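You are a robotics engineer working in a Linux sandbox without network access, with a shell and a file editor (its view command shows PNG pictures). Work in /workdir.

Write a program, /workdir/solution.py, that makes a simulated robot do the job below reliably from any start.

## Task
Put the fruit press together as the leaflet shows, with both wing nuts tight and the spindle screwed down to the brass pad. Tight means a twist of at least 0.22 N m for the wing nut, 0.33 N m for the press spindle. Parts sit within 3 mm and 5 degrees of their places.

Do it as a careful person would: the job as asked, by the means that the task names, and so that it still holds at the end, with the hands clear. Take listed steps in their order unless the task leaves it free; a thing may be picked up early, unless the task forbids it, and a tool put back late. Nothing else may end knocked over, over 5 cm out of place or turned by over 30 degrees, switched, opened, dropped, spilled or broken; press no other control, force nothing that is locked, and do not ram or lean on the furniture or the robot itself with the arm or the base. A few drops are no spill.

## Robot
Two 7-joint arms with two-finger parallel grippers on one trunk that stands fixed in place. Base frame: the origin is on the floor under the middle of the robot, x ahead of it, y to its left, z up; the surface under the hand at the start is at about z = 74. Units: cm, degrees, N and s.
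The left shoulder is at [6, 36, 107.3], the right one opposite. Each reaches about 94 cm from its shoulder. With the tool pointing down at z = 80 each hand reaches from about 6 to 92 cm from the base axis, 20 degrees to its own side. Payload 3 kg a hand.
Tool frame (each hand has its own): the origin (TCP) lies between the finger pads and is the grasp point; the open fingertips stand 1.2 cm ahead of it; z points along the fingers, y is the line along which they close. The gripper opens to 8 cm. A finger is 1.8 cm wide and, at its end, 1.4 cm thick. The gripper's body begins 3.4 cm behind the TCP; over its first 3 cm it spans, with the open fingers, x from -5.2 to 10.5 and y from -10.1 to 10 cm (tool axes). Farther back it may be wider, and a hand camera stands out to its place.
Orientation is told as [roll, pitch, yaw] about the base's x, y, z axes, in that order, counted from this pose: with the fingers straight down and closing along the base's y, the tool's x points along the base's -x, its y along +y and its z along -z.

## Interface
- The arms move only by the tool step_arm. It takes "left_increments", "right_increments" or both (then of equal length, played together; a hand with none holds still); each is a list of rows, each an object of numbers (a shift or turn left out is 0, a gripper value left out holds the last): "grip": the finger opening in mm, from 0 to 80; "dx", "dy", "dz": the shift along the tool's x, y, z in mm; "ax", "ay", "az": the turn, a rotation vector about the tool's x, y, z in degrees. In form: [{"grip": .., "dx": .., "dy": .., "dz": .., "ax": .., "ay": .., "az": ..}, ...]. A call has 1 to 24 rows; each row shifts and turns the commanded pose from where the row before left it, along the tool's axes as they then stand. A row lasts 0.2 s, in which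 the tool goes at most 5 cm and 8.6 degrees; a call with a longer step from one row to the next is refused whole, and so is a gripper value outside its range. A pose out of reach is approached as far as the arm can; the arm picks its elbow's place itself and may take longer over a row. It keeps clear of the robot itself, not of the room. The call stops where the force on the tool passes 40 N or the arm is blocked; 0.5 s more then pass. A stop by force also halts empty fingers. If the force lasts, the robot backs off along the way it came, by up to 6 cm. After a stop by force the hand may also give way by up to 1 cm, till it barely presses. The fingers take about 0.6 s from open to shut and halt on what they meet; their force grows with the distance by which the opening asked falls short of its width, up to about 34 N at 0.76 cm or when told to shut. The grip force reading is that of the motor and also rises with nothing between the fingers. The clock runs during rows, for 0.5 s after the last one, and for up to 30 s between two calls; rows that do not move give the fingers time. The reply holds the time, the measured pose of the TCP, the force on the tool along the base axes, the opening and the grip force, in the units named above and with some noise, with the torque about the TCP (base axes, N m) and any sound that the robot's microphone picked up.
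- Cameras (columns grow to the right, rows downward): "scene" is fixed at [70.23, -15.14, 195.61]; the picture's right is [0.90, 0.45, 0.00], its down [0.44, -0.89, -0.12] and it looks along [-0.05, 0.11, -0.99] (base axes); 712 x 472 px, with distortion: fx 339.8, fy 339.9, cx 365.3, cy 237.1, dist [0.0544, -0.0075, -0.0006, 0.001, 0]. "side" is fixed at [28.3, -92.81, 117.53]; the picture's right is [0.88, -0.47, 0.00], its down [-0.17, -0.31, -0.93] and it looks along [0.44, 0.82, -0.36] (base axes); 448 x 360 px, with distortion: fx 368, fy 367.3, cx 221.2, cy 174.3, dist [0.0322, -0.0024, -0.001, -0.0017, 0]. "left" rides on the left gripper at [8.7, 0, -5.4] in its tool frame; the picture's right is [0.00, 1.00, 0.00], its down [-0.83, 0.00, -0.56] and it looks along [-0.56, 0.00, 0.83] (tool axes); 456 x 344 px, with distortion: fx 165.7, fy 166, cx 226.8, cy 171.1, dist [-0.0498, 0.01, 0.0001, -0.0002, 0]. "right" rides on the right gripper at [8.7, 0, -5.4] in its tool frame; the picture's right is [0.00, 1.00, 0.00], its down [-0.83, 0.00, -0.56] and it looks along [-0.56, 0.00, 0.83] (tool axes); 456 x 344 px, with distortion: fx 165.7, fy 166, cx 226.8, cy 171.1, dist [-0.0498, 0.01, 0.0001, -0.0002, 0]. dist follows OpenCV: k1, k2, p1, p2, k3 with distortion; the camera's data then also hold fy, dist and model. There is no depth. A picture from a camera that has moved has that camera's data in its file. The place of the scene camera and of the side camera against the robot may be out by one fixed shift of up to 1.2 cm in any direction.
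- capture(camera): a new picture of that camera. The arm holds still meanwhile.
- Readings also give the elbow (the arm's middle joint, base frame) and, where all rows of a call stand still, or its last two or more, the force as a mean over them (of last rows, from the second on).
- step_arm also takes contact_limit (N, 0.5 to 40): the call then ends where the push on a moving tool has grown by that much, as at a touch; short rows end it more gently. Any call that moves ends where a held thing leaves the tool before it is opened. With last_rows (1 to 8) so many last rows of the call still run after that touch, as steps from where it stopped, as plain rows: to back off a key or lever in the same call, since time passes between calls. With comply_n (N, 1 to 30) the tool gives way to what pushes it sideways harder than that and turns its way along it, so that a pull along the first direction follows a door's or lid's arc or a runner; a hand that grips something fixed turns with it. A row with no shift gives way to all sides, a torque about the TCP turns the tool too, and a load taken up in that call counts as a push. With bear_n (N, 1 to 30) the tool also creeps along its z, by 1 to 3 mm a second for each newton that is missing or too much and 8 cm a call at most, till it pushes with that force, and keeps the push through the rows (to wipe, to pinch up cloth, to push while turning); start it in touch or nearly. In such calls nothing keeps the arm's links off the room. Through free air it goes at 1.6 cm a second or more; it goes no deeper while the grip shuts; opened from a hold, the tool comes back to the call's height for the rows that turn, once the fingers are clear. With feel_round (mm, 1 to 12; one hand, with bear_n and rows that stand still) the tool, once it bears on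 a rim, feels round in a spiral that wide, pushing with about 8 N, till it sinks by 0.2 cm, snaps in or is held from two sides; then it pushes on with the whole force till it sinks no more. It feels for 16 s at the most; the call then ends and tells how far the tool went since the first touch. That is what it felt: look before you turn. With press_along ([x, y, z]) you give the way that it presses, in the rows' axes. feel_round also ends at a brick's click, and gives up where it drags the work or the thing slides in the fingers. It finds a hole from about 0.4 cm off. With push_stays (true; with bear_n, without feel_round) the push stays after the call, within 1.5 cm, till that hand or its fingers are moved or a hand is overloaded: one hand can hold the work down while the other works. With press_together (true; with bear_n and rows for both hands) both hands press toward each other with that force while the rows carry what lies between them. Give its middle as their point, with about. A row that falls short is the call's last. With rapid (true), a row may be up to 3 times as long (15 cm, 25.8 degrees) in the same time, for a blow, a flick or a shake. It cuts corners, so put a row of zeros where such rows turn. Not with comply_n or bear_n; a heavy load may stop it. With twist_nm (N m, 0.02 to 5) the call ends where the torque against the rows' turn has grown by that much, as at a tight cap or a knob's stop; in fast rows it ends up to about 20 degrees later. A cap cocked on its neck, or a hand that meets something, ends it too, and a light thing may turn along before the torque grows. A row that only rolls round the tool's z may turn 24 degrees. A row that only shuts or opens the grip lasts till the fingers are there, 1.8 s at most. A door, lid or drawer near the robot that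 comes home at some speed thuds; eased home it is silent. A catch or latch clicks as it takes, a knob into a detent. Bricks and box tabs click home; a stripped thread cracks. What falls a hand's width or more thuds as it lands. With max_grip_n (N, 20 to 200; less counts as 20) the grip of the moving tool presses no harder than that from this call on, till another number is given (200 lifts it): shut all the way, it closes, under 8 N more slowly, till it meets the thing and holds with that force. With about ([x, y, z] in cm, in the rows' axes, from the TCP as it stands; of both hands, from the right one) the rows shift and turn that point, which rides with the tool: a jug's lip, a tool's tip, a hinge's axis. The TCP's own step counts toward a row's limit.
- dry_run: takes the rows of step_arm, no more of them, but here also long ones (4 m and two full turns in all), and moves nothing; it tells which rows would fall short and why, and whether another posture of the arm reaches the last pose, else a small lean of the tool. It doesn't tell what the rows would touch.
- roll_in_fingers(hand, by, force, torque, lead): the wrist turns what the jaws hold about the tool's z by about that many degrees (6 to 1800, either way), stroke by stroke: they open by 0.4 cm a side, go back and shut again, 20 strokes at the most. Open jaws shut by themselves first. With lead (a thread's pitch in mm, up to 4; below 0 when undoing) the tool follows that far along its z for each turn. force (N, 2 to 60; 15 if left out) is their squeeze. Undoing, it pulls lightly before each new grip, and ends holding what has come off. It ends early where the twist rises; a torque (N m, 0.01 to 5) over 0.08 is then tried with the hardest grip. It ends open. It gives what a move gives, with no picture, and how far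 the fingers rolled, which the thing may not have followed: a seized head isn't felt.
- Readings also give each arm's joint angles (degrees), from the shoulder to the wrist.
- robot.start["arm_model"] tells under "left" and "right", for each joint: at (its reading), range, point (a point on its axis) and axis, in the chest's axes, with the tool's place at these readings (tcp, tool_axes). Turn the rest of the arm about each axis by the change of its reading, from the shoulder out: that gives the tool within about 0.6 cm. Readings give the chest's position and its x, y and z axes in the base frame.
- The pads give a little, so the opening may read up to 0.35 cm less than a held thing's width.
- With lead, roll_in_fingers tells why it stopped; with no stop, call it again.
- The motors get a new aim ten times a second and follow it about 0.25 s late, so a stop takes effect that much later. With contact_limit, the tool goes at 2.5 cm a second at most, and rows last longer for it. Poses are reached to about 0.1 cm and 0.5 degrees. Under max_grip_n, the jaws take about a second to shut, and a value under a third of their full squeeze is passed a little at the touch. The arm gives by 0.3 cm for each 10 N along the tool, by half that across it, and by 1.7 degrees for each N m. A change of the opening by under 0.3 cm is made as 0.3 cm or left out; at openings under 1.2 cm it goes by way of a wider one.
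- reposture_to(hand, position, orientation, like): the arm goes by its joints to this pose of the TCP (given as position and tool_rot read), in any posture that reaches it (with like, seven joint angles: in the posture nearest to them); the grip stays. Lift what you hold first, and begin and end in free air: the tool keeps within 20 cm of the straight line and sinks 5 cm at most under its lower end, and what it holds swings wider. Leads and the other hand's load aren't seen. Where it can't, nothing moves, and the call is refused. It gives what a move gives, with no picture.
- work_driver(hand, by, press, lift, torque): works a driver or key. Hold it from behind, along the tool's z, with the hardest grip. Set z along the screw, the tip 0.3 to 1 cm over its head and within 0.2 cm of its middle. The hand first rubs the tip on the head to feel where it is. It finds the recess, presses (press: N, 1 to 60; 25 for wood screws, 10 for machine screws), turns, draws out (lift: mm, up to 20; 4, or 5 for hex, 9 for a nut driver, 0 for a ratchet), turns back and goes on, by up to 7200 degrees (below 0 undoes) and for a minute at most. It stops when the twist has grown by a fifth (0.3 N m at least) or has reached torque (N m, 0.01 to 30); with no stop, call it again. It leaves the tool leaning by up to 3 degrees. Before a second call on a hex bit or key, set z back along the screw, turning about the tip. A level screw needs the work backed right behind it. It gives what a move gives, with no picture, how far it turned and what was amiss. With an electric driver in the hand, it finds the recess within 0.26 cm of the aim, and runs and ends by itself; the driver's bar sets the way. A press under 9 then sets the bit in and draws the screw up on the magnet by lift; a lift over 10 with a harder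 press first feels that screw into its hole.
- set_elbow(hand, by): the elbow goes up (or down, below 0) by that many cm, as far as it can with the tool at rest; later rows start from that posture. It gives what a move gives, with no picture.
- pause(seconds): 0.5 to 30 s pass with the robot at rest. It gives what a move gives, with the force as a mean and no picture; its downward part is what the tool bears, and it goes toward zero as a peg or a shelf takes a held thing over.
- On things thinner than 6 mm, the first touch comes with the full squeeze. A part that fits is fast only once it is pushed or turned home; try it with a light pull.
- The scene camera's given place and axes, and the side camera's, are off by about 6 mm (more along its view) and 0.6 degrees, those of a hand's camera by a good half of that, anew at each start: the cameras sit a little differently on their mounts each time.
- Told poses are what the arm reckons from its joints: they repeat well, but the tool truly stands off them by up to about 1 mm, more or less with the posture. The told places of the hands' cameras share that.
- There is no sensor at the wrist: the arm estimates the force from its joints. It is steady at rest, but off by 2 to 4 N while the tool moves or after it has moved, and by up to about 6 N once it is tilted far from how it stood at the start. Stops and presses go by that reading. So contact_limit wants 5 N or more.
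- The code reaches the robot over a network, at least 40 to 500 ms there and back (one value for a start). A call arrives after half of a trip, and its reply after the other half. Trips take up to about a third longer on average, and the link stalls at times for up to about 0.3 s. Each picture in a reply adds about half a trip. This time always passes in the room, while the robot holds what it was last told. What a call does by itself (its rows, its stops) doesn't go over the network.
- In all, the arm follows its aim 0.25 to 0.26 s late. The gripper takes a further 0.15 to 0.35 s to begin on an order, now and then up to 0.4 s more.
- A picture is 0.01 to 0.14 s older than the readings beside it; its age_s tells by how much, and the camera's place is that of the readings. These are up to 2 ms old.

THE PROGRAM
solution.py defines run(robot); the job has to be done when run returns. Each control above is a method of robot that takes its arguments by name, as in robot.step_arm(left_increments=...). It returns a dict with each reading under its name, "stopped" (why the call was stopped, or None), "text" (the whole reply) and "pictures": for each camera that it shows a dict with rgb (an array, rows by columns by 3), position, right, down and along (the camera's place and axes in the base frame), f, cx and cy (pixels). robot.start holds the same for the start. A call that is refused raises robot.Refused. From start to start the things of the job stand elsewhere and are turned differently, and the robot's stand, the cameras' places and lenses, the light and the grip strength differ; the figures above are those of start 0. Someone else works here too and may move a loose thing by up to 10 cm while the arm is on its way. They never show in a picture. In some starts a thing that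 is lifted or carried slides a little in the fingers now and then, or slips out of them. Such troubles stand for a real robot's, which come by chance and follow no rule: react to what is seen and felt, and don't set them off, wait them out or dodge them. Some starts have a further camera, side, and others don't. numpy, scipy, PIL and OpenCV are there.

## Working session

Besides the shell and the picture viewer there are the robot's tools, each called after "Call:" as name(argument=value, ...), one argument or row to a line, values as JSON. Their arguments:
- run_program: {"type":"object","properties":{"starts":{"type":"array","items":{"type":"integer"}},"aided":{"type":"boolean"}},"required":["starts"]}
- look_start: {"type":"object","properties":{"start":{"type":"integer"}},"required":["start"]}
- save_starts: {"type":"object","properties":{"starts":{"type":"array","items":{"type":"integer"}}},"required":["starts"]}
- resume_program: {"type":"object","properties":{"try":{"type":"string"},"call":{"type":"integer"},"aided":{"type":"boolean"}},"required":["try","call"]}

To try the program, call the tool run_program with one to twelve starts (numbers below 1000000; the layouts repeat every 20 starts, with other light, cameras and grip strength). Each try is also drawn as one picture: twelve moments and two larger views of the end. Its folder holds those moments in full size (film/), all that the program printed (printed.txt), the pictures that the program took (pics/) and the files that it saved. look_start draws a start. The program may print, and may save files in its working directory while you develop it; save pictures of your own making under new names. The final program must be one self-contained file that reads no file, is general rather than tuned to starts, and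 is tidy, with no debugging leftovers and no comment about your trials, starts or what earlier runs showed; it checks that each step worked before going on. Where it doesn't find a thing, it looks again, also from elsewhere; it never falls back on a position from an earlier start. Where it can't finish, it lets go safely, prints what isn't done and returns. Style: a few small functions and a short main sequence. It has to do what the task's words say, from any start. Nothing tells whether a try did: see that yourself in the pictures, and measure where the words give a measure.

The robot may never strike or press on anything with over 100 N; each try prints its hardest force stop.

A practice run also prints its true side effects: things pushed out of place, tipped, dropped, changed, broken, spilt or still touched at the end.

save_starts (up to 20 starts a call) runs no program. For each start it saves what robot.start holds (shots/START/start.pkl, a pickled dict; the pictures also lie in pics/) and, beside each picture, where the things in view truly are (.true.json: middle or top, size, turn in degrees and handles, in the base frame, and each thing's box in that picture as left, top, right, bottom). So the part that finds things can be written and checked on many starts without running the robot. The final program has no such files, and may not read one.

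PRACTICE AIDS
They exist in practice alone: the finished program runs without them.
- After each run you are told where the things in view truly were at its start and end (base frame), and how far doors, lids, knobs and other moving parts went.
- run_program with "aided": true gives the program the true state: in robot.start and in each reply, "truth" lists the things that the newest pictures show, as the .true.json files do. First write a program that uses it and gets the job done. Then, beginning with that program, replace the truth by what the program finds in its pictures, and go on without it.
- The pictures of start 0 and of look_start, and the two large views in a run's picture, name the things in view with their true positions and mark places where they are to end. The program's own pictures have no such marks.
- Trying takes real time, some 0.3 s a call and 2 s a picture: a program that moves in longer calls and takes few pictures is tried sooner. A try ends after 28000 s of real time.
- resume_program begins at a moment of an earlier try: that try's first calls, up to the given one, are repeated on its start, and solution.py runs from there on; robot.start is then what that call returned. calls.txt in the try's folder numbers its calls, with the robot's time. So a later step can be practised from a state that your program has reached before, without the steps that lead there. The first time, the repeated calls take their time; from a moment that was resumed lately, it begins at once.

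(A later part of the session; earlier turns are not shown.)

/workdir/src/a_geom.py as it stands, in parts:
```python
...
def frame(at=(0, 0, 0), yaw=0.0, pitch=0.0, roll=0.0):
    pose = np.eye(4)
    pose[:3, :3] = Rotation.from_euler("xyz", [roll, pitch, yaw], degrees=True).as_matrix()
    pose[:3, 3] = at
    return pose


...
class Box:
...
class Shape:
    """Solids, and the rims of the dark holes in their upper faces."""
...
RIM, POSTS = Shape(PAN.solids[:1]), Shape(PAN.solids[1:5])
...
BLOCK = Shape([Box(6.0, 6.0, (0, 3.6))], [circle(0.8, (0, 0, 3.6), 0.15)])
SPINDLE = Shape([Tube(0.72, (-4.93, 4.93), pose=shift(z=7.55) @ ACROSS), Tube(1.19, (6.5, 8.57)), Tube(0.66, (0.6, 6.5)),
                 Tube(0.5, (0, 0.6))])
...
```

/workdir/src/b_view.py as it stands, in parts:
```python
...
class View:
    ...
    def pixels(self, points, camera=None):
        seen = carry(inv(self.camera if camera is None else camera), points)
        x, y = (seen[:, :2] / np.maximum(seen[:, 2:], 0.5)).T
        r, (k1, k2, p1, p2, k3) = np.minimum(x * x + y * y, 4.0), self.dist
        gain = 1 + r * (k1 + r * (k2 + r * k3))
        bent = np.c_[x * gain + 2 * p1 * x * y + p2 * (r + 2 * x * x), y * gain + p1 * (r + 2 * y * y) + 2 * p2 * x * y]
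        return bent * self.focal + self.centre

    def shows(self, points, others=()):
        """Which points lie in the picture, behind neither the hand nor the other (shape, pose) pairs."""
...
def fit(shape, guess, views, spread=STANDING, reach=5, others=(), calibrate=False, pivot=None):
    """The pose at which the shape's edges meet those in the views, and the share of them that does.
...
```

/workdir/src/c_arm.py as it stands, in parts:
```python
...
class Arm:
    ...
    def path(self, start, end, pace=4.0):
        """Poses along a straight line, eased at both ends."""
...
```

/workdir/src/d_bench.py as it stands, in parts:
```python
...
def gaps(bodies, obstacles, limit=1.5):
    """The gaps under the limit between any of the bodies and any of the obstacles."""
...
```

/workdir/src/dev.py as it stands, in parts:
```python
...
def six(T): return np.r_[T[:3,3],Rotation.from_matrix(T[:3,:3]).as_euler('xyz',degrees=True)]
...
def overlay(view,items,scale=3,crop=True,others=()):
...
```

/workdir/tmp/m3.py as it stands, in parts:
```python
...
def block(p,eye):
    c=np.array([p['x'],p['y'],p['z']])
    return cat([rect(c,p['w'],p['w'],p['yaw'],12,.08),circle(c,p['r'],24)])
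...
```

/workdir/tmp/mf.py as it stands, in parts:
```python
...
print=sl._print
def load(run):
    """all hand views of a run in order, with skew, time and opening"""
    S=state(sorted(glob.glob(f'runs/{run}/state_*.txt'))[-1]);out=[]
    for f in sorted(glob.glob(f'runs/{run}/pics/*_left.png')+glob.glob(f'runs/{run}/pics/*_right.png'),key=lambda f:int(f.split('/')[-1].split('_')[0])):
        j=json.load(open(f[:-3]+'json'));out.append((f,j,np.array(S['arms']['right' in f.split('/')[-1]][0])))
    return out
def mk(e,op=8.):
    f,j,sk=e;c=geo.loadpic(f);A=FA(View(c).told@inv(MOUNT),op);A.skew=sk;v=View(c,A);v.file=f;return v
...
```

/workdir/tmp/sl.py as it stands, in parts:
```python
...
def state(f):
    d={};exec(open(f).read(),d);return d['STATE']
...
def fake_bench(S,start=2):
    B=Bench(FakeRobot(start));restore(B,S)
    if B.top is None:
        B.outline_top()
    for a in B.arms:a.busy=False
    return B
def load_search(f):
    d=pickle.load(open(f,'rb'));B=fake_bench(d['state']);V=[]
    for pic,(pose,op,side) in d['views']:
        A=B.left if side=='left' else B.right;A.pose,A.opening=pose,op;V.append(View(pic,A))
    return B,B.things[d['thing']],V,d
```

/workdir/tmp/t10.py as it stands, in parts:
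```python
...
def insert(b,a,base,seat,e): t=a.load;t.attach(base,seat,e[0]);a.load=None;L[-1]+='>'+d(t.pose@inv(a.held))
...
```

View /workdir/tmp/a.png

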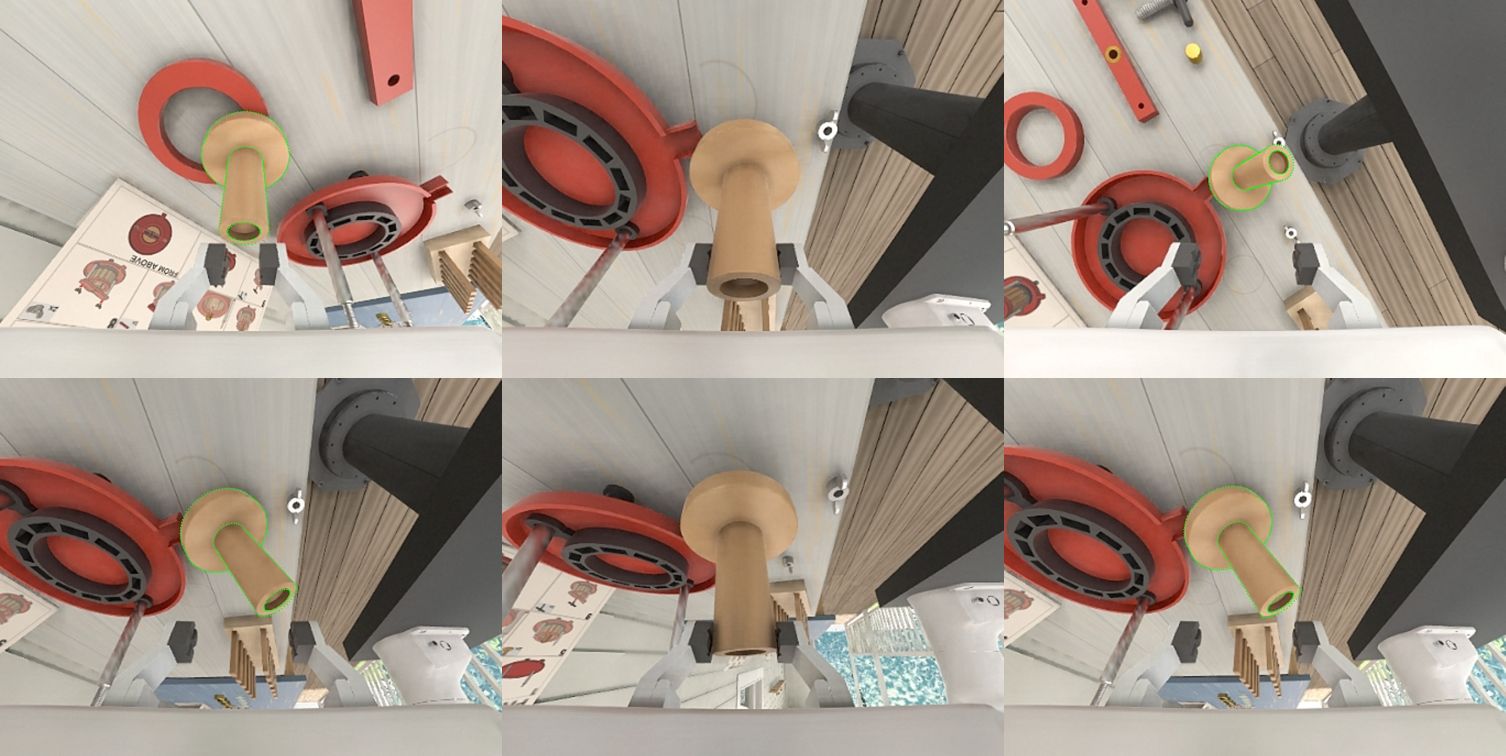

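```bash
cd /workdir; cat tmp/sl.py tmp/mf.py; cat tmp/t30.py; ls shots | head -30; cat shots/0/pics/*scene*.true.json | head -c 1500
```

```text
import sys,pickle,glob; sys.path.insert(0,'/workdir/tmp')
exec(''.join(open(f).read() for f in sorted(glob.glob('/workdir/src/[a-g]_*.py')))+open('/workdir/src/dev.py').read())
from mont import mont
__all__=[k for k in globals() if not k.startswith("__")]+["FA","survey_views","runviews","state","FakeRobot","fake_bench","load_search","geo"]
class FA:
    def __init__(s,pose,op): s.pose,s.opening,s.skew,s.side=pose,op,np.eye(4),""
def survey_views(f):
    o,s=pickle.load(open(f,'rb')); return [View(p,FA(pose,op)) for _,pose,op,p in o],View(s)
import geo
def runviews(run,side,op=8.0,skew=None):
    A=FA(np.eye(4),op);out=[]
    if skew is not None: A.skew=np.array(skew)
    for f in sorted(glob.glob(f'runs/{run}/pics/*{side}.png'),key=lambda f:int(f.split('/')[-1].split('_')[0])):
        c=geo.loadpic(f);v=View(c);A.pose=v.told@inv(MOUNT);w=View(c,A);w.file=f;out.append(w)
    return out
def state(f):
    d={};exec(open(f).read(),d);return d['STATE']
class FakeRobot:
    class Refused(Exception): pass
    def __init__(s,start=2):
        s.start=pickle.load(open(f'/workdir/shots/{start}/start.pkl','rb'))
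    def dry_run(s,**k): return {}
def fake_bench(S,start=2):
    B=Bench(FakeRobot(start));restore(B,S)
    if B.top is None:
        B.outline_top()
    for a in B.arms:a.busy=False
    return B
def load_search(f):
    d=pickle.load(open(f,'rb'));B=fake_bench(d['state']);V=[]
    for pic,(pose,op,side) in d['views']:
        A=B.left if side=='left' else B.right;A.pose,A.opening=pose,op;V.append(View(pic,A))
    return B,B.things[d['thing']],V,d
from sl import *
import sl,json,re,warnings;warnings.simplefilter("ignore")
from scipy.optimize import least_squares
print=sl._print
def load(run):
    """all hand views of a run in order, with skew, time and opening"""
    S=state(sorted(glob.glob(f'runs/{run}/state_*.txt'))[-1]);out=[]
    for f in sorted(glob.glob(f'runs/{run}/pics/*_left.png')+glob.glob(f'runs/{run}/pics/*_right.png'),key=lambda f:int(f.split('/')[-1].split('_')[0])):
        j=json.load(open(f[:-3]+'json'));out.append((f,j,np.array(S['arms']['right' in f.split('/')[-1]][0])))
    return out
def mk(e,op=8.):
    f,j,sk=e;c=geo.loadpic(f);A=FA(View(c).told@inv(MOUNT),op);A.skew=sk;v=View(c,A);v.file=f;return v
def hand(e):
    j=e[1];T=np.eye(4);T[:3,:3]=np.array([j[k] for k in('right','down','along')]).T;T[:3,3]=j['position'];return T@inv(MOUNT)
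def pfit(make,p0,groups,spread,reaches=(4,3,2,2,1.5),pw=3):
    """groups: [views,pose,others]"""
    p=np.array(p0,float);poses=[g[1] for g in groups];sp=np.array(spread,float);fr=np.flatnonzero(sp)
    for r in reaches:
        sh=make(p);M=[[v.match(sh,P,r,g[2]) for v in g[0]] for g,P in zip(groups,poses)]
        # sensitivity of edge points to the parameters: signed distance change
        def res(x,final=False):
            q=x[:len(p)];s2=make(q);out=[]
            for k,(g,P) in enumerate(zip(groups,poses)):
                d=np.zeros(6);d[fr]=x[len(p)+k*len(fr):][:len(fr)];Q=P@nudge(d)
                for v,(pts,nrm,found,w) in zip(g[0],M[k]):
                    if not len(pts):continue
                    e=s2.edges(carry(inv(Q),v.camera[:3,3]));i=cKDTree(e[:,:3]).query(pts)[1];a=e[i,:3];t=e[i,3:6];a=a+t*((pts-a)*t).sum(1)[:,None]
                    out.append(((v.pixels(carry(Q,a))-found)*nrm).sum(1)*np.sqrt(w))
                out.append(d[fr]/sp[fr])
            return np.concatenate(out+[(q-p0)*pw])
        x0=np.r_[p,np.zeros(len(fr)*len(groups))];e0=res(x0)
        J=np.stack([(res(x0+.02*np.eye(len(x0))[k])-res(x0-.02*np.eye(len(x0))[k]))/.04 for k in range(len(x0))],1);J=np.clip(J,-60,60)
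        x=x0+least_squares(lambda d:e0+J@d,0*x0,loss='cauchy',f_scale=.4).x
        for k in range(len(groups)):
            d=np.zeros(6);d[fr]=x[len(p)+k*len(fr):][:len(fr)];poses[k]=poses[k]@nudge(d)
        p=x[:len(p)]
    sh=make(p);print(np.round(p,3).tolist(),[round(fit(sh,P,g[0],np.maximum(sp,0)*.01,2,g[2])[1],2) for g,P in zip(groups,poses)])
    return p,poses
from mf import *
import mf,time
L=[];Bench.find=lambda s,t:None
sl.print=lambda *a,**k:L.append(a)
runs=sys.argv[1:] or sorted(set(r.split('/')[1] for r in glob.glob('runs/025_*')+glob.glob('runs/03[12]_*')))
for run in runs:
    fs=sorted(glob.glob(f'runs/{run}/pics/*_left.png')+glob.glob(f'runs/{run}/pics/*_right.png'),key=lambda f:int(f.split('/')[-1].split('_')[0]))[2:9]
    V=[mk((f,None,np.eye(4))) for f in fs];B=Bench(FakeRobot(2));B.scene=View(geo.loadpic(f'runs/{run}/pics/000_scene.png'));L.clear()
    B.overview=lambda arm,spots:V[:4] if arm is B.right else V[4:]
    B.survey()
    print(run,*['%.2f/%.2f(%.0f,%.0f)'%(a[2],sum(a[3][-2:]),*a[1][:2]) for a in sorted([a for a in L if 'rest' in a[0]],key=lambda a:-a[2]-sum(a[3][-2:]))[:3]],six(B.spindle.pose),'LYING' if B.spindle.rest is LYING else 'STANDS',*['nut %.2f(%.0f,%.0f)'%(a[3],*a[2][:2]) for a in L if a[0]=='spot' and a[1]=='nut'],flush=True)
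0
1
10
11
12
13
14
15
16
17
18
19
2
3
4
5
6
7
8
9
{"time_s": 0.0, "things": [{"name": "press pan", "centre": [72.9, 1.4, 82.9], "size": [23.8, 26.1, 17.8], "yaw": -93.0, "tilt": 0, "foot_top_z": [74.0, 91.8], "box": [357, 204, 429, 273]}, {"name": "socket ring", "centre": [85.6, 43.7, 75.0], "size": [21.2, 14.5, 2.0], "yaw": 129.0, "tilt": 0, "foot_top_z": [74.0, 76.0], "box": [452, 123, 495, 178]}, {"name": "oak stave", "centre": [58.5, 44.2, 79.6], "size": [2.4, 1.0, 10.0], "yaw": -92.0, "tilt": 0, "foot_top_z": [74.6, 84.6], "box": [406, 101, 413, 119]}, {"name": "oak stave", "centre": [58.3, 39.6, 79.6], "size": [2.4, 1.0, 10.0], "yaw": -92.0, "tilt": 0, "foot_top_z": [74.6, 84.6], "box": [399, 112, 407, 129]}, {"name": "oak stave", "centre": [58.1, 35.0, 79.6], "size": [2.4, 1.0, 10.0], "yaw": -92.0, "tilt": 0, "foot_top_z": [74.6, 84.6], "box": [393, 124, 400, 141]}, {"name": "oak stave", "centre": [57.9, 30.4, 79.6], "size": [2.4, 1.0, 10.0], "yaw": -92.0, "tilt": 0, "foot_top_z": [74.6, 84.6], "box": [387, 135, 394, 151]}, {"name": "oak stave", "centre": [57.8, 25.8, 79.6], "size": [2.4, 1.0, 10.0], "yaw": -92.0, "tilt": 0, "foot_top_z": [74.6, 84.6], "box": [380, 147, 387, 162]}, {"name": "oak stave", "centre": [57.6, 21.2, 79.6], "size": [2.4, 1.0, 10.0], "yaw": -92.0, "tilt": 0, "foot_top_z": [74.6, 84.6], "box": [374, 158, 380, 173]}, {"name": "oak stave", "centre": [64.5, 44.0, 79.6], "size": [2.4, 1.0, 10.0], "yaw": -92.0, "tilt": 0, "foot_top_z": [74.6, 84.6], "box": [421, 109, 429, 127]}, {"name": "oak stave"
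```

```bash
cd /workdir; cat > tmp/t40.py <<'E'
import json,glob
for s in range(20):
    f=glob.glob(f'shots/{s}/pics/*scene*.true.json')[0]
    T=json.load(open(f))['things']
    p=[t for t in T if t['name']=='press pan']
    print(s,[(t['centre'],t['size'],t['yaw']) for t in p], sorted(set(t['name'] for t in T)))
E
python3 tmp/t40.py
cat > tmp/t41.py <<'E'
from mf import *
ims=[]
for f in ['runs/033_start17/search_04.pkl','runs/033_start17/search_05.pkl','runs/033_start17/search_03.pkl']:
    B,th,V,d=load_search(f)
    sp=Shape([Box(2.6,(11.5,15.2),(2.5,4.4),frame(yaw=s)) for s in (0,180)])
    print(six(B.pan.pose))
    for v in V[-3:]:
        ims.append(sl.overlay(v,[(sp,B.pan.pose),(RIM,B.pan.pose)],scale=2,crop=False))
cv2.imwrite('tmp/a.png',cv2.resize(np.vstack([np.hstack(ims[k:k+3]) for k in (0,3,6)]),None,fx=.6,fy=.6))
E
python3 tmp/t41.py
```

```text
0 [([72.9, 1.4, 82.9], [23.8, 26.1, 17.8], -93.0)] ['beech ram', 'oak stave', 'press pan', 'socket ring', 'top hoop']
1 [([67.0, 1.5, 82.9], [23.8, 26.1, 17.8], -99.0)] ['beech ram', 'oak stave', 'press pan', 'socket ring', 'top hoop']
2 [([50.9, -0.7, 82.9], [23.8, 26.1, 17.8], -91.0)] ['beech ram', 'oak stave', 'press pan', 'socket ring', 'top hoop']
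3 [([73.7, 0.0, 82.9], [23.8, 26.1, 17.8], -95.0)] ['beech ram', 'oak stave', 'press pan', 'socket ring', 'top hoop']
4 [([61.8, 1.8, 82.9], [23.8, 26.1, 17.8], -94.0)] ['beech ram', 'oak stave', 'press pan', 'socket ring', 'top hoop']
5 [([62.2, -5.1, 82.9], [23.8, 26.1, 17.8], -89.0)] ['beech ram', 'oak stave', 'press pan', 'socket ring', 'top hoop']
6 [([65.8, -2.1, 82.9], [23.8, 26.1, 17.8], -91.0)] ['beech ram', 'oak stave', 'press pan', 'socket ring', 'top hoop']
7 [([57.5, 6.1, 82.9], [23.8, 26.1, 17.8], 84.0)] ['beech ram', 'oak stave', 'press pan', 'socket ring', 'top hoop']
8 [([60.5, -4.8, 82.9], [23.8, 26.1, 17.8], -90.0)] ['beech ram', 'oak stave', 'press pan', 'socket ring', 'top hoop']
9 [([67.9, -10.2, 82.9], [23.8, 26.1, 17.8], -86.0)] ['beech ram', 'oak stave', 'press pan', 'socket ring', 'top hoop']
10 [([60.3, -5.0, 82.9], [23.8, 26.1, 17.8], -91.0)] ['beech ram', 'oak stave', 'press pan', 'socket ring', 'top hoop']
11 [([59.8, -4.1, 82.9], [23.8, 26.1, 17.8], 95.0)] ['beech ram', 'oak stave', 'press pan', 'socket ring', 'top hoop']
12 [([64.6, -5.2, 82.9], [23.8, 26.1, 17.8], 88.0)] ['beech ram', 'oak stave', 'press pan', 'socket ring', 'top hoop']
13 [([69.6, -3.6, 82.9], [23.8, 26.1, 17.8], -87.0)] ['beech ram', 'oak stave', 'press pan', 'socket ring', 'top hoop']
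14 [([53.3, 6.0, 82.9], [23.8, 26.1, 17.8], -85.0)] ['beech ram', 'oak stave', 'press pan', 'socket ring', 'top hoop']
15 [([48.7, -3.6, 82.9], [23.8, 26.1, 17.8], -88.0)] ['beech ram', 'oak stave', 'press pan', 'socket ring', 'top hoop']
16 [([54.5, 3.4, 82.9], [23.8, 26.1, 17.8], -93.0)] ['beech ram', 'oak stave', 'press pan', 'socket ring', 'top hoop']
17 [([63.0, -4.0, 82.9], [23.8, 26.1, 17.8], -75.0)] ['beech ram', 'oak stave', 'press pan', 'socket ring', 'top hoop']
18 [([58.0, 2.0, 82.9], [23.8, 26.1, 17.8], -3.0)] ['beech ram', 'oak stave', 'press pan', 'socket ring', 'top hoop']
19 [([51.3, -3.1, 82.9], [23.8, 26.1, 17.8], -82.0)] ['beech ram', 'oak stave', 'press pan', 'socket ring', 'top hoop']
[ 64.2   -3.6   73.99   0.     0.   -75.32]
[ 64.2   -3.6   73.99   0.     0.   -75.32]
[ 64.2   -3.6   73.99   0.     0.   -75.32]
```

View /workdir/tmp/a.png

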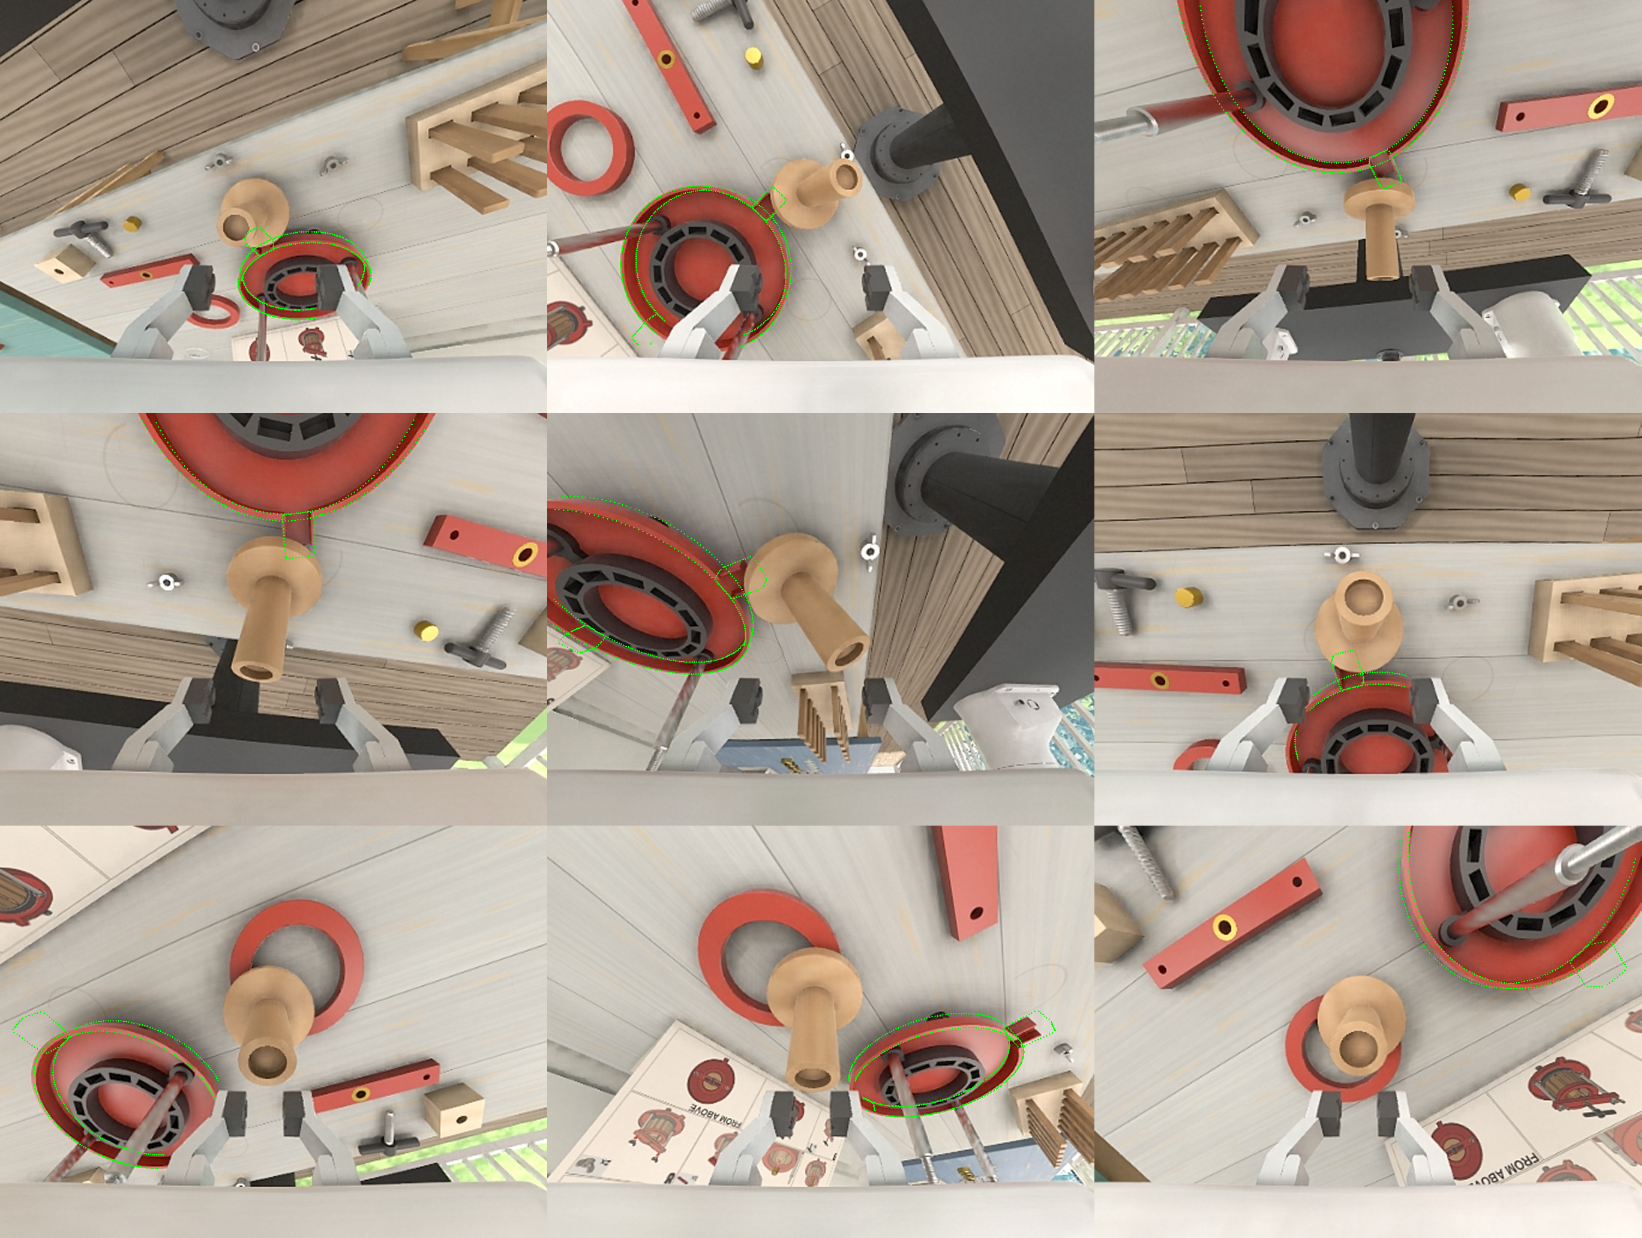

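```bash
cd /workdir; sed -n 1,60p runs/033_start14/log.txt | cut -c1-150; sed -n 1,32p runs/033_start15/log.txt | cut -c1-150; cat > tmp/t42.py <<'E'
from mf import *
ims=[]
for run,at in (('033_start14',(35.7,-45,78)),('033_start15',None)):
    S=state(sorted(glob.glob(f'runs/{run}/state_*.txt'))[2]);B=fake_bench(S)
    at=B.block.middle;E=load(run)[2:14];row=[]
    for e in E:
        v=mk(e);uv=v.pixels([at])[0]
        if v.shows(np.array([at]))[0] and 'right' in v.file:
            im=cv2.getRectSubPix(v.rgb.astype(np.uint8),(130,130),tuple(map(float,uv)))[:,:,::-1];row.append(cv2.resize(im,None,fx=3,fy=3,interpolation=cv2.INTER_CUBIC))
    row=(row+[np.zeros((390,390,3),np.uint8)]*4)[:4];ims.append(np.hstack(row));print(six(B.block.pose),B.spindle.local is not None and six(B.spindle.pose))
cv2.imwrite('tmp/a.png',np.vstack(ims))
E
python3 tmp/t42.py
```

```text
##### survey
=== state at 1.3
  elbow 3.3 -49.6 -22.1 [-1.9, -48.2, -17.2]
spot pan [54.    5.33 74.    0.    0.    0.  ] 0.93
spot ring [59.67 45.33 74.    0.    0.   55.  ] 0.92
spot rack [36.33 37.   74.    0.    0.   90.  ] 0.86
spot hoop [ 57.67 -22.    74.     0.     0.     0.  ] 0.95
spot bar [ 44.   -19.67  74.     0.     0.    95.  ] 0.89
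spot ram [ 66.   -38.33  74.     0.     0.     0.  ] 0.94
spot pad [ 35.33 -17.    74.     0.     0.     0.  ] 0.98
spot block [ 36.33 -40.67  74.     0.     0.     0.  ] 0.88
spot leaflet [69.67  4.33 74.    0.    0.    6.  ] 0.5
   rest [ 25.  33.  74.   0.   0. -35.] 0.61 [0.   0.21 0.33]
   rest [ 26.67 -44.67  74.     0.     0.     0.  ] 0.58 [0.   0.35 0.38]
   rest [ 26.67 -24.33  74.     0.     0.   175.  ] 0.51 [0.   0.31 0.35]
   rest [  33.67  -45.     74.      0.      0.   -120.  ] 0.5 [0.   0.19 0.24]
   rest [28.67 30.33 74.    0.    0.    0.  ] 0.82 [0.   0.19 0.21]
   rest [ 35.67 -45.    74.     0.     0.    60.  ] 0.72 [0.   0.36 0.39]
   rest [28.67 -8.   74.    0.    0.    0.  ] 0.71 [0.   0.15 0.32]
   rest [42.67 39.67 74.    0.    0.    0.  ] 0.71 [0.   0.53 0.59]
spot spindle [42.67 39.67 74.    0.    0.    0.  ] 0.71
spot nut [ 32.    -8.67  74.     0.     0.   145.  ] 1.0
spot nut [ 56.   -36.33  74.     0.     0.   135.  ] 0.94
   rest [ 61.67  48.67  74.     0.     0.   180.  ] 0.64 [0.42 0.51]
   rest [ 53.  40.  74.   0.   0. -15.] 0.61 [0.26 0.38]
   rest [ 51.67  48.    74.     0.     0.   -80.  ] 0.59 [0.26 0.35]
   rest [ 62.    42.33  74.     0.     0.   180.  ] 0.53 [0.32 0.4 ]
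   rest [ 43.    20.67  74.     0.     0.   110.  ] 0.69 [0.08 0.26]
   rest [49.67 41.33 74.    0.    0.    5.  ] 0.62 [0.16 0.3 ]
   rest [49. 25. 74.  0.  0. 95.] 0.46 [0.03 0.08]
   rest [27.   49.67 74.    0.    0.    0.  ] 0.27 []
spot spindle [ 54.15  48.67  74.59   0.   -84.8  180.  ] 0.64
   rest [ 65.    56.33  74.     0.     0.   -90.  ] 0.42 [0.16 0.21]
   rest [  67.67   42.67   74.      0.      0.   -145.  ] 0.41 [0.26 0.28]
   rest [55.   52.33 74.    0.    0.    0.  ] 0.36 []
   rest [62.67 37.33 74.    0.    0.   55.  ] 0.35 []
   rest [70.67 60.67 74.    0.    0.   90.  ] 0.77 [0.   0.32]
   rest [61.33 62.   74.    0.    0.   90.  ] 0.75 [0.19 0.22]
   rest [65.67 66.33 74.    0.    0.   95.  ] 0.64 [0.05 0.26]
   rest [ 56.67  47.67  74.     0.     0.   140.  ] 0.6 [0.22 0.23]
spot spindle [70.67 60.67 74.    0.    0.   90.  ] 0.77
   rest [27. -7. 74.  0.  0. -5.] 0.59 [0.   0.32]
   rest [53. 40. 74.  0.  0.  0.] 0.53 [0.45 0.46]
   rest [67.   58.33 74.    0.    0.   90.  ] 0.47 [0.2  0.27]
   rest [ 26.67  10.33  74.     0.     0.   180.  ] 0.47 [0.34 0.35]
   rest [28.67  7.67 74.    0.    0.    0.  ] 0.81 [0.12 0.27]
   rest [65.33 24.33 74.    0.    0.   95.  ] 0.79 [0.26 0.33]
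   rest [ 60.67  43.    74.     0.     0.   150.  ] 0.68 [0.22 0.26]
   rest [72. 64. 74.  0.  0. 95.] 0.65 [0.   0.11]
spot spindle [ 60.52  40.    74.59   0.   -84.8    0.  ] 0.53
   rest [42.33 29.67 74.    0.    0.    0.  ] 0.6 [0.16 0.17]
   rest [42.67 41.33 74.    0.    0.    0.  ] 0.53 [0.13 0.17]
   rest [ 61.  49.  74.   0.   0. -45.] 0.47 [0.2  0.34]
   rest [53. 40. 74.  0.  0.  0.] 0.45 [0.25 0.38]
   rest [45.33 57.   74.    0.    0.   90.  ] 0.93 [0.   0.23]
   rest [65.33 57.   74.    0.    0.   90.  ] 0.84 [0.   0.25]
   rest [ 59.67  43.    74.     0.     0.   160.  ] 0.67 [0.08 0.16]
   rest [54.33 25.67 74.    0.    0.   90.  ] 0.43 [0.1  0.12]
spot spindle [45.33 57.   74.    0.    0.   90.  ] 0.93
  elbow -6.6 25.8 -22.5 [-6.5, 25.8, -22.6]
##### survey
=== state at 1.3
spot pan [50.33 -4.   74.    0.    0.    0.  ] 0.94
spot ring [59.   30.67 74.    0.    0.   75.  ] 0.92
spot rack [40.33 27.   74.    0.    0.   85.  ] 0.96
spot hoop [ 60.67 -26.67  74.     0.     0.     0.  ] 0.99
spot bar [ 44.33 -32.67  74.     0.     0.    85.  ] 0.91
spot ram [ 61.   -42.33  74.     0.     0.     0.  ] 0.96
spot pad [ 65.67 -51.    74.     0.     0.     0.  ] 0.81
spot block [ 36.   -45.67  74.     0.     0.     0.  ] 0.95
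spot leaflet [72.67 -8.33 74.    0.    0.    3.  ] 0.59
   rest [ 27.67 -12.67  74.     0.     0.     0.  ] 0.51 [0.   0.41 0.42]
   rest [ 27.67  -5.33  74.     0.     0.   180.  ] 0.47 [0.29 0.32 0.56]
   rest [ 27.67 -19.    74.     0.     0.   180.  ] 0.44 [0.   0.27 0.31]
   rest [ 27.33  37.67  74.     0.     0.   175.  ] 0.44 [0.   0.38 0.53]
   rest [ 50.33 -24.67  74.     0.     0.     0.  ] 0.97 [0.91 0.91 0.94]
   rest [ 29.    34.33  74.     0.     0.   155.  ] 0.63 [0.   0.   0.21]
   rest [ 28.67  -6.    74.     0.     0.   150.  ] 0.56 [0.   0.15 0.25]
   rest [27.33 25.67 74.    0.    0.    5.  ] 0.55 [0.   0.16 0.5 ]
spot spindle [ 50.33 -24.67  74.     0.     0.     0.  ] 0.97
spot nut [ 32.   -12.33  74.     0.     0.     0.  ] 1.12
spot nut [ 44.33 -55.    74.     0.     0.    55.  ] 1.01
   rest [ 50. -26.  74.   0.   0.   0.] 0.55 [0.16 0.34]
   rest [  54.    -20.67   74.      0.      0.   -100.  ] 0.37 []
   rest [ 56.67 -34.    74.     0.     0.   -10.  ] 0.36 []
   rest [ 53.67 -11.33  74.     0.     0.    30.  ] 0.33 []
   rest [ 50.33 -25.33  74.     0.     0.     0.  ] 0.94 [0.81 0.89]
   rest [ 32.   -15.33  74.     0.     0.    20.  ] 0.9 [0.   0.11]
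   rest [30.67 -9.33 74.    0.    0.    0.  ] 0.74 [0.   0.16]
   rest [ 44.33 -17.    74.     0.     0.    75.  ] 0.36 []
spot spindle [ 50.33 -25.33  74.     0.     0.     0.  ] 0.94
  sight spindle [-0.24  0.29 -0.    0.    0.    0.07] 0.83
[ 36.33 -40.67  74.     0.     0.     0.  ] [42.67 39.67 74.    0.    0.    0.  ]
[ 36.   -45.67  74.     0.     0.     0.  ] [ 50.1  -25.04  74.     0.     0.     0.07]
```

View /workdir/tmp/a.png

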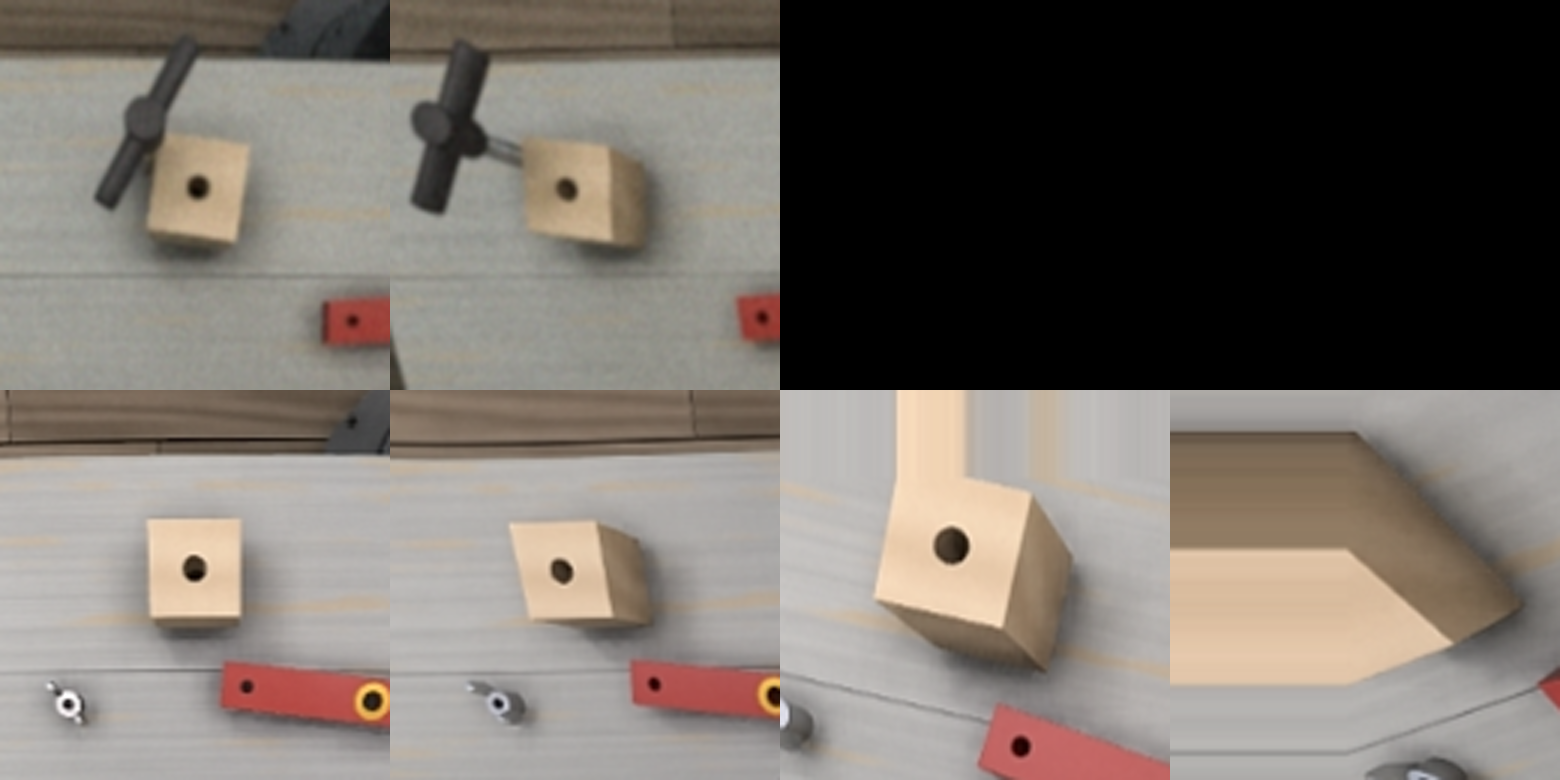

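```bash
cd /workdir; sed -n 159,472p runs/033_start14/log.txt | grep -v "cand\|  rest\|^left\|^right" | cut -c1-170; python3 - <<'E'
import sys;sys.path.insert(0,'tmp')
from mf import *
S=state(sorted(glob.glob('runs/033_start14/state_*.txt'))[-1]);B=fake_bench(S)
print(six(B.spindle.pose),B.spindle.askew,six(B.block.pose))
E=load('033_start14')[2:9];V=[mk(e) for e in E]
b,s=fit(BLOCK,B.block.pose,V[:4],reach=5);print(six(b),s)
for x in (33.5,34,34.5,35,35.7):
  for y in (-44,-44.5,-45):
    g=frame((x,y,74),60);p,s=fit(SPINDLE,g,V[:2],(1.5,1.5,.3,6,6,10),5,[(BLOCK,b)]);print(x,y,six(p),round(s,2),round(gaps([(SPINDLE,p)],[(BLOCK,b)]).min(),2))
E
```

```text
##### retrieve
=== state at 258.7
  elbow -20.6 -26.0 27.9 [-7.3, -23.9, 12.6]
  search 0 0.14 [ 56.42  42.58  74.83  30.48 -74.86  77.78]
    [s001]
  elbow -29.7 24.4 23.5 [-29.7, 24.4, 23.4]
  search 1 0.35 [ 57.52  47.77  80.06 138.06  20.54 -22.35]
    [s002]
  elbow -29.7 24.4 23.4 [-29.7, 24.4, 23.4]
  search 2 0.54 [ 57.38  75.26  77.2   28.95 -44.62 101.88]
    [s003]
  search 3 0.44 [ 66.35  82.32  75.25   6.    80.52 -85.66]
    [s004]
  elbow -8.0 -19.7 -43.6 [-18.0, -17.3, -32.8]
  search 4 0.53 [ 35.33  75.62  77.04  14.99 -40.17  97.88]
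    [s005]
  elbow -18.0 -17.3 -32.9 [-18.0, -17.3, -32.9]
  elbow -18.7 14.2 -31.0 [-18.7, 14.2, -31.0]
  elbow -18.7 14.2 -31.0 [-18.7, 14.2, -31.0]
  elbow -18.7 14.9 -33.0 [-53.3, 12.0, -0.5]
  search 5 0.49 [ 48.11  80.24  78.29 178.81  28.11 -90.25]
    [s006]
clock: 400.3
Setback with picking up the spindle: the left hand did not arrive (out of reach).
    [s007]
##### retrieve
=== state at 403.7
  elbow -68.1 -85.9 46.3 [-16.4, -61.1, 4.0]
  search 6 0.6 [ 39.2   80.42  78.58 166.86  -6.7   80.96]
    [s008]
  search 7 0.43 [ 48.83  80.06  78.49 177.02  10.98 -85.57]
    [s009]
  elbow -21.1 -34.9 -42.7 [-33.8, -30.5, -27.9]
  search 8 0.67 [27.78 72.4  78.26 -3.87  4.05 84.81]
    [s010]
  elbow -33.8 -30.5 -27.9 [-41.4, -29.0, -19.0]
  elbow -38.5 13.5 -25.4 [-38.5, 13.5, -25.4]
  search 9 0.42 [ 38.66  73.71  78.04 176.36   3.94 101.64]
    [s011]
  elbow -38.5 13.5 -25.4 [-38.5, 13.5, -25.4]
  search 10 0.39 [ 32.28  41.17  86.96 -55.86  37.96  26.64]
    [s012]
##### seat_ring
[35.33 75.62 74.    0.    0.    0.  ] False [ 36.33 -40.67  74.     0.     0.     0.  ]
[ 36.34 -40.55  73.96   0.     0.    -9.15] 0.7554744525547445
33.5 -44 [ 34.18 -44.02  73.92  -0.37  -0.45  59.4 ] 0.91 0.11
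33.5 -44.5 [ 34.16 -44.06  73.92  -0.39  -0.11  59.41] 0.91 0.15
33.5 -45 [ 34.5  -45.43  74.03  -6.57  -3.48  61.28] 0.37 1.46
34 -44 [ 34.2  -43.96  73.92  -0.28  -0.94  59.39] 0.92 0.05
34 -44.5 [ 34.16 -44.05  73.92  -0.35  -0.2   59.4 ] 0.92 0.14
34 -45 [ 34.18 -43.91  73.98   1.04  -6.36  48.14] 0.32 0.06
34.5 -44 [ 34.21 -43.98  73.92  -0.4   -0.83  59.41] 0.92 0.07
34.5 -44.5 [ 34.16 -44.08  73.93  -0.45   0.02  59.42] 0.91 0.16
34.5 -45 [ 34.21 -43.97  73.92  -0.34  -0.85  59.4 ] 0.91 0.06
35 -44 [ 34.21 -43.98  73.92  -0.41  -0.78  59.41] 0.91 0.08
35 -44.5 [ 34.16 -44.08  73.93  -0.43   0.01  59.42] 0.91 0.16
35 -45 [ 34.17 -44.05  73.93  -0.4   -0.16  59.41] 0.91 0.15
35.7 -44 [ 35.88 -44.03  74.03   3.97  -6.78  58.35] 0.38 -0.07
35.7 -44.5 [ 35.42 -44.37  74.06  -4.73  -2.6   60.63] 0.5 0.27
35.7 -45 [ 35.82 -44.16  74.05 -11.22  -5.32  62.63] 0.75 0.0
```

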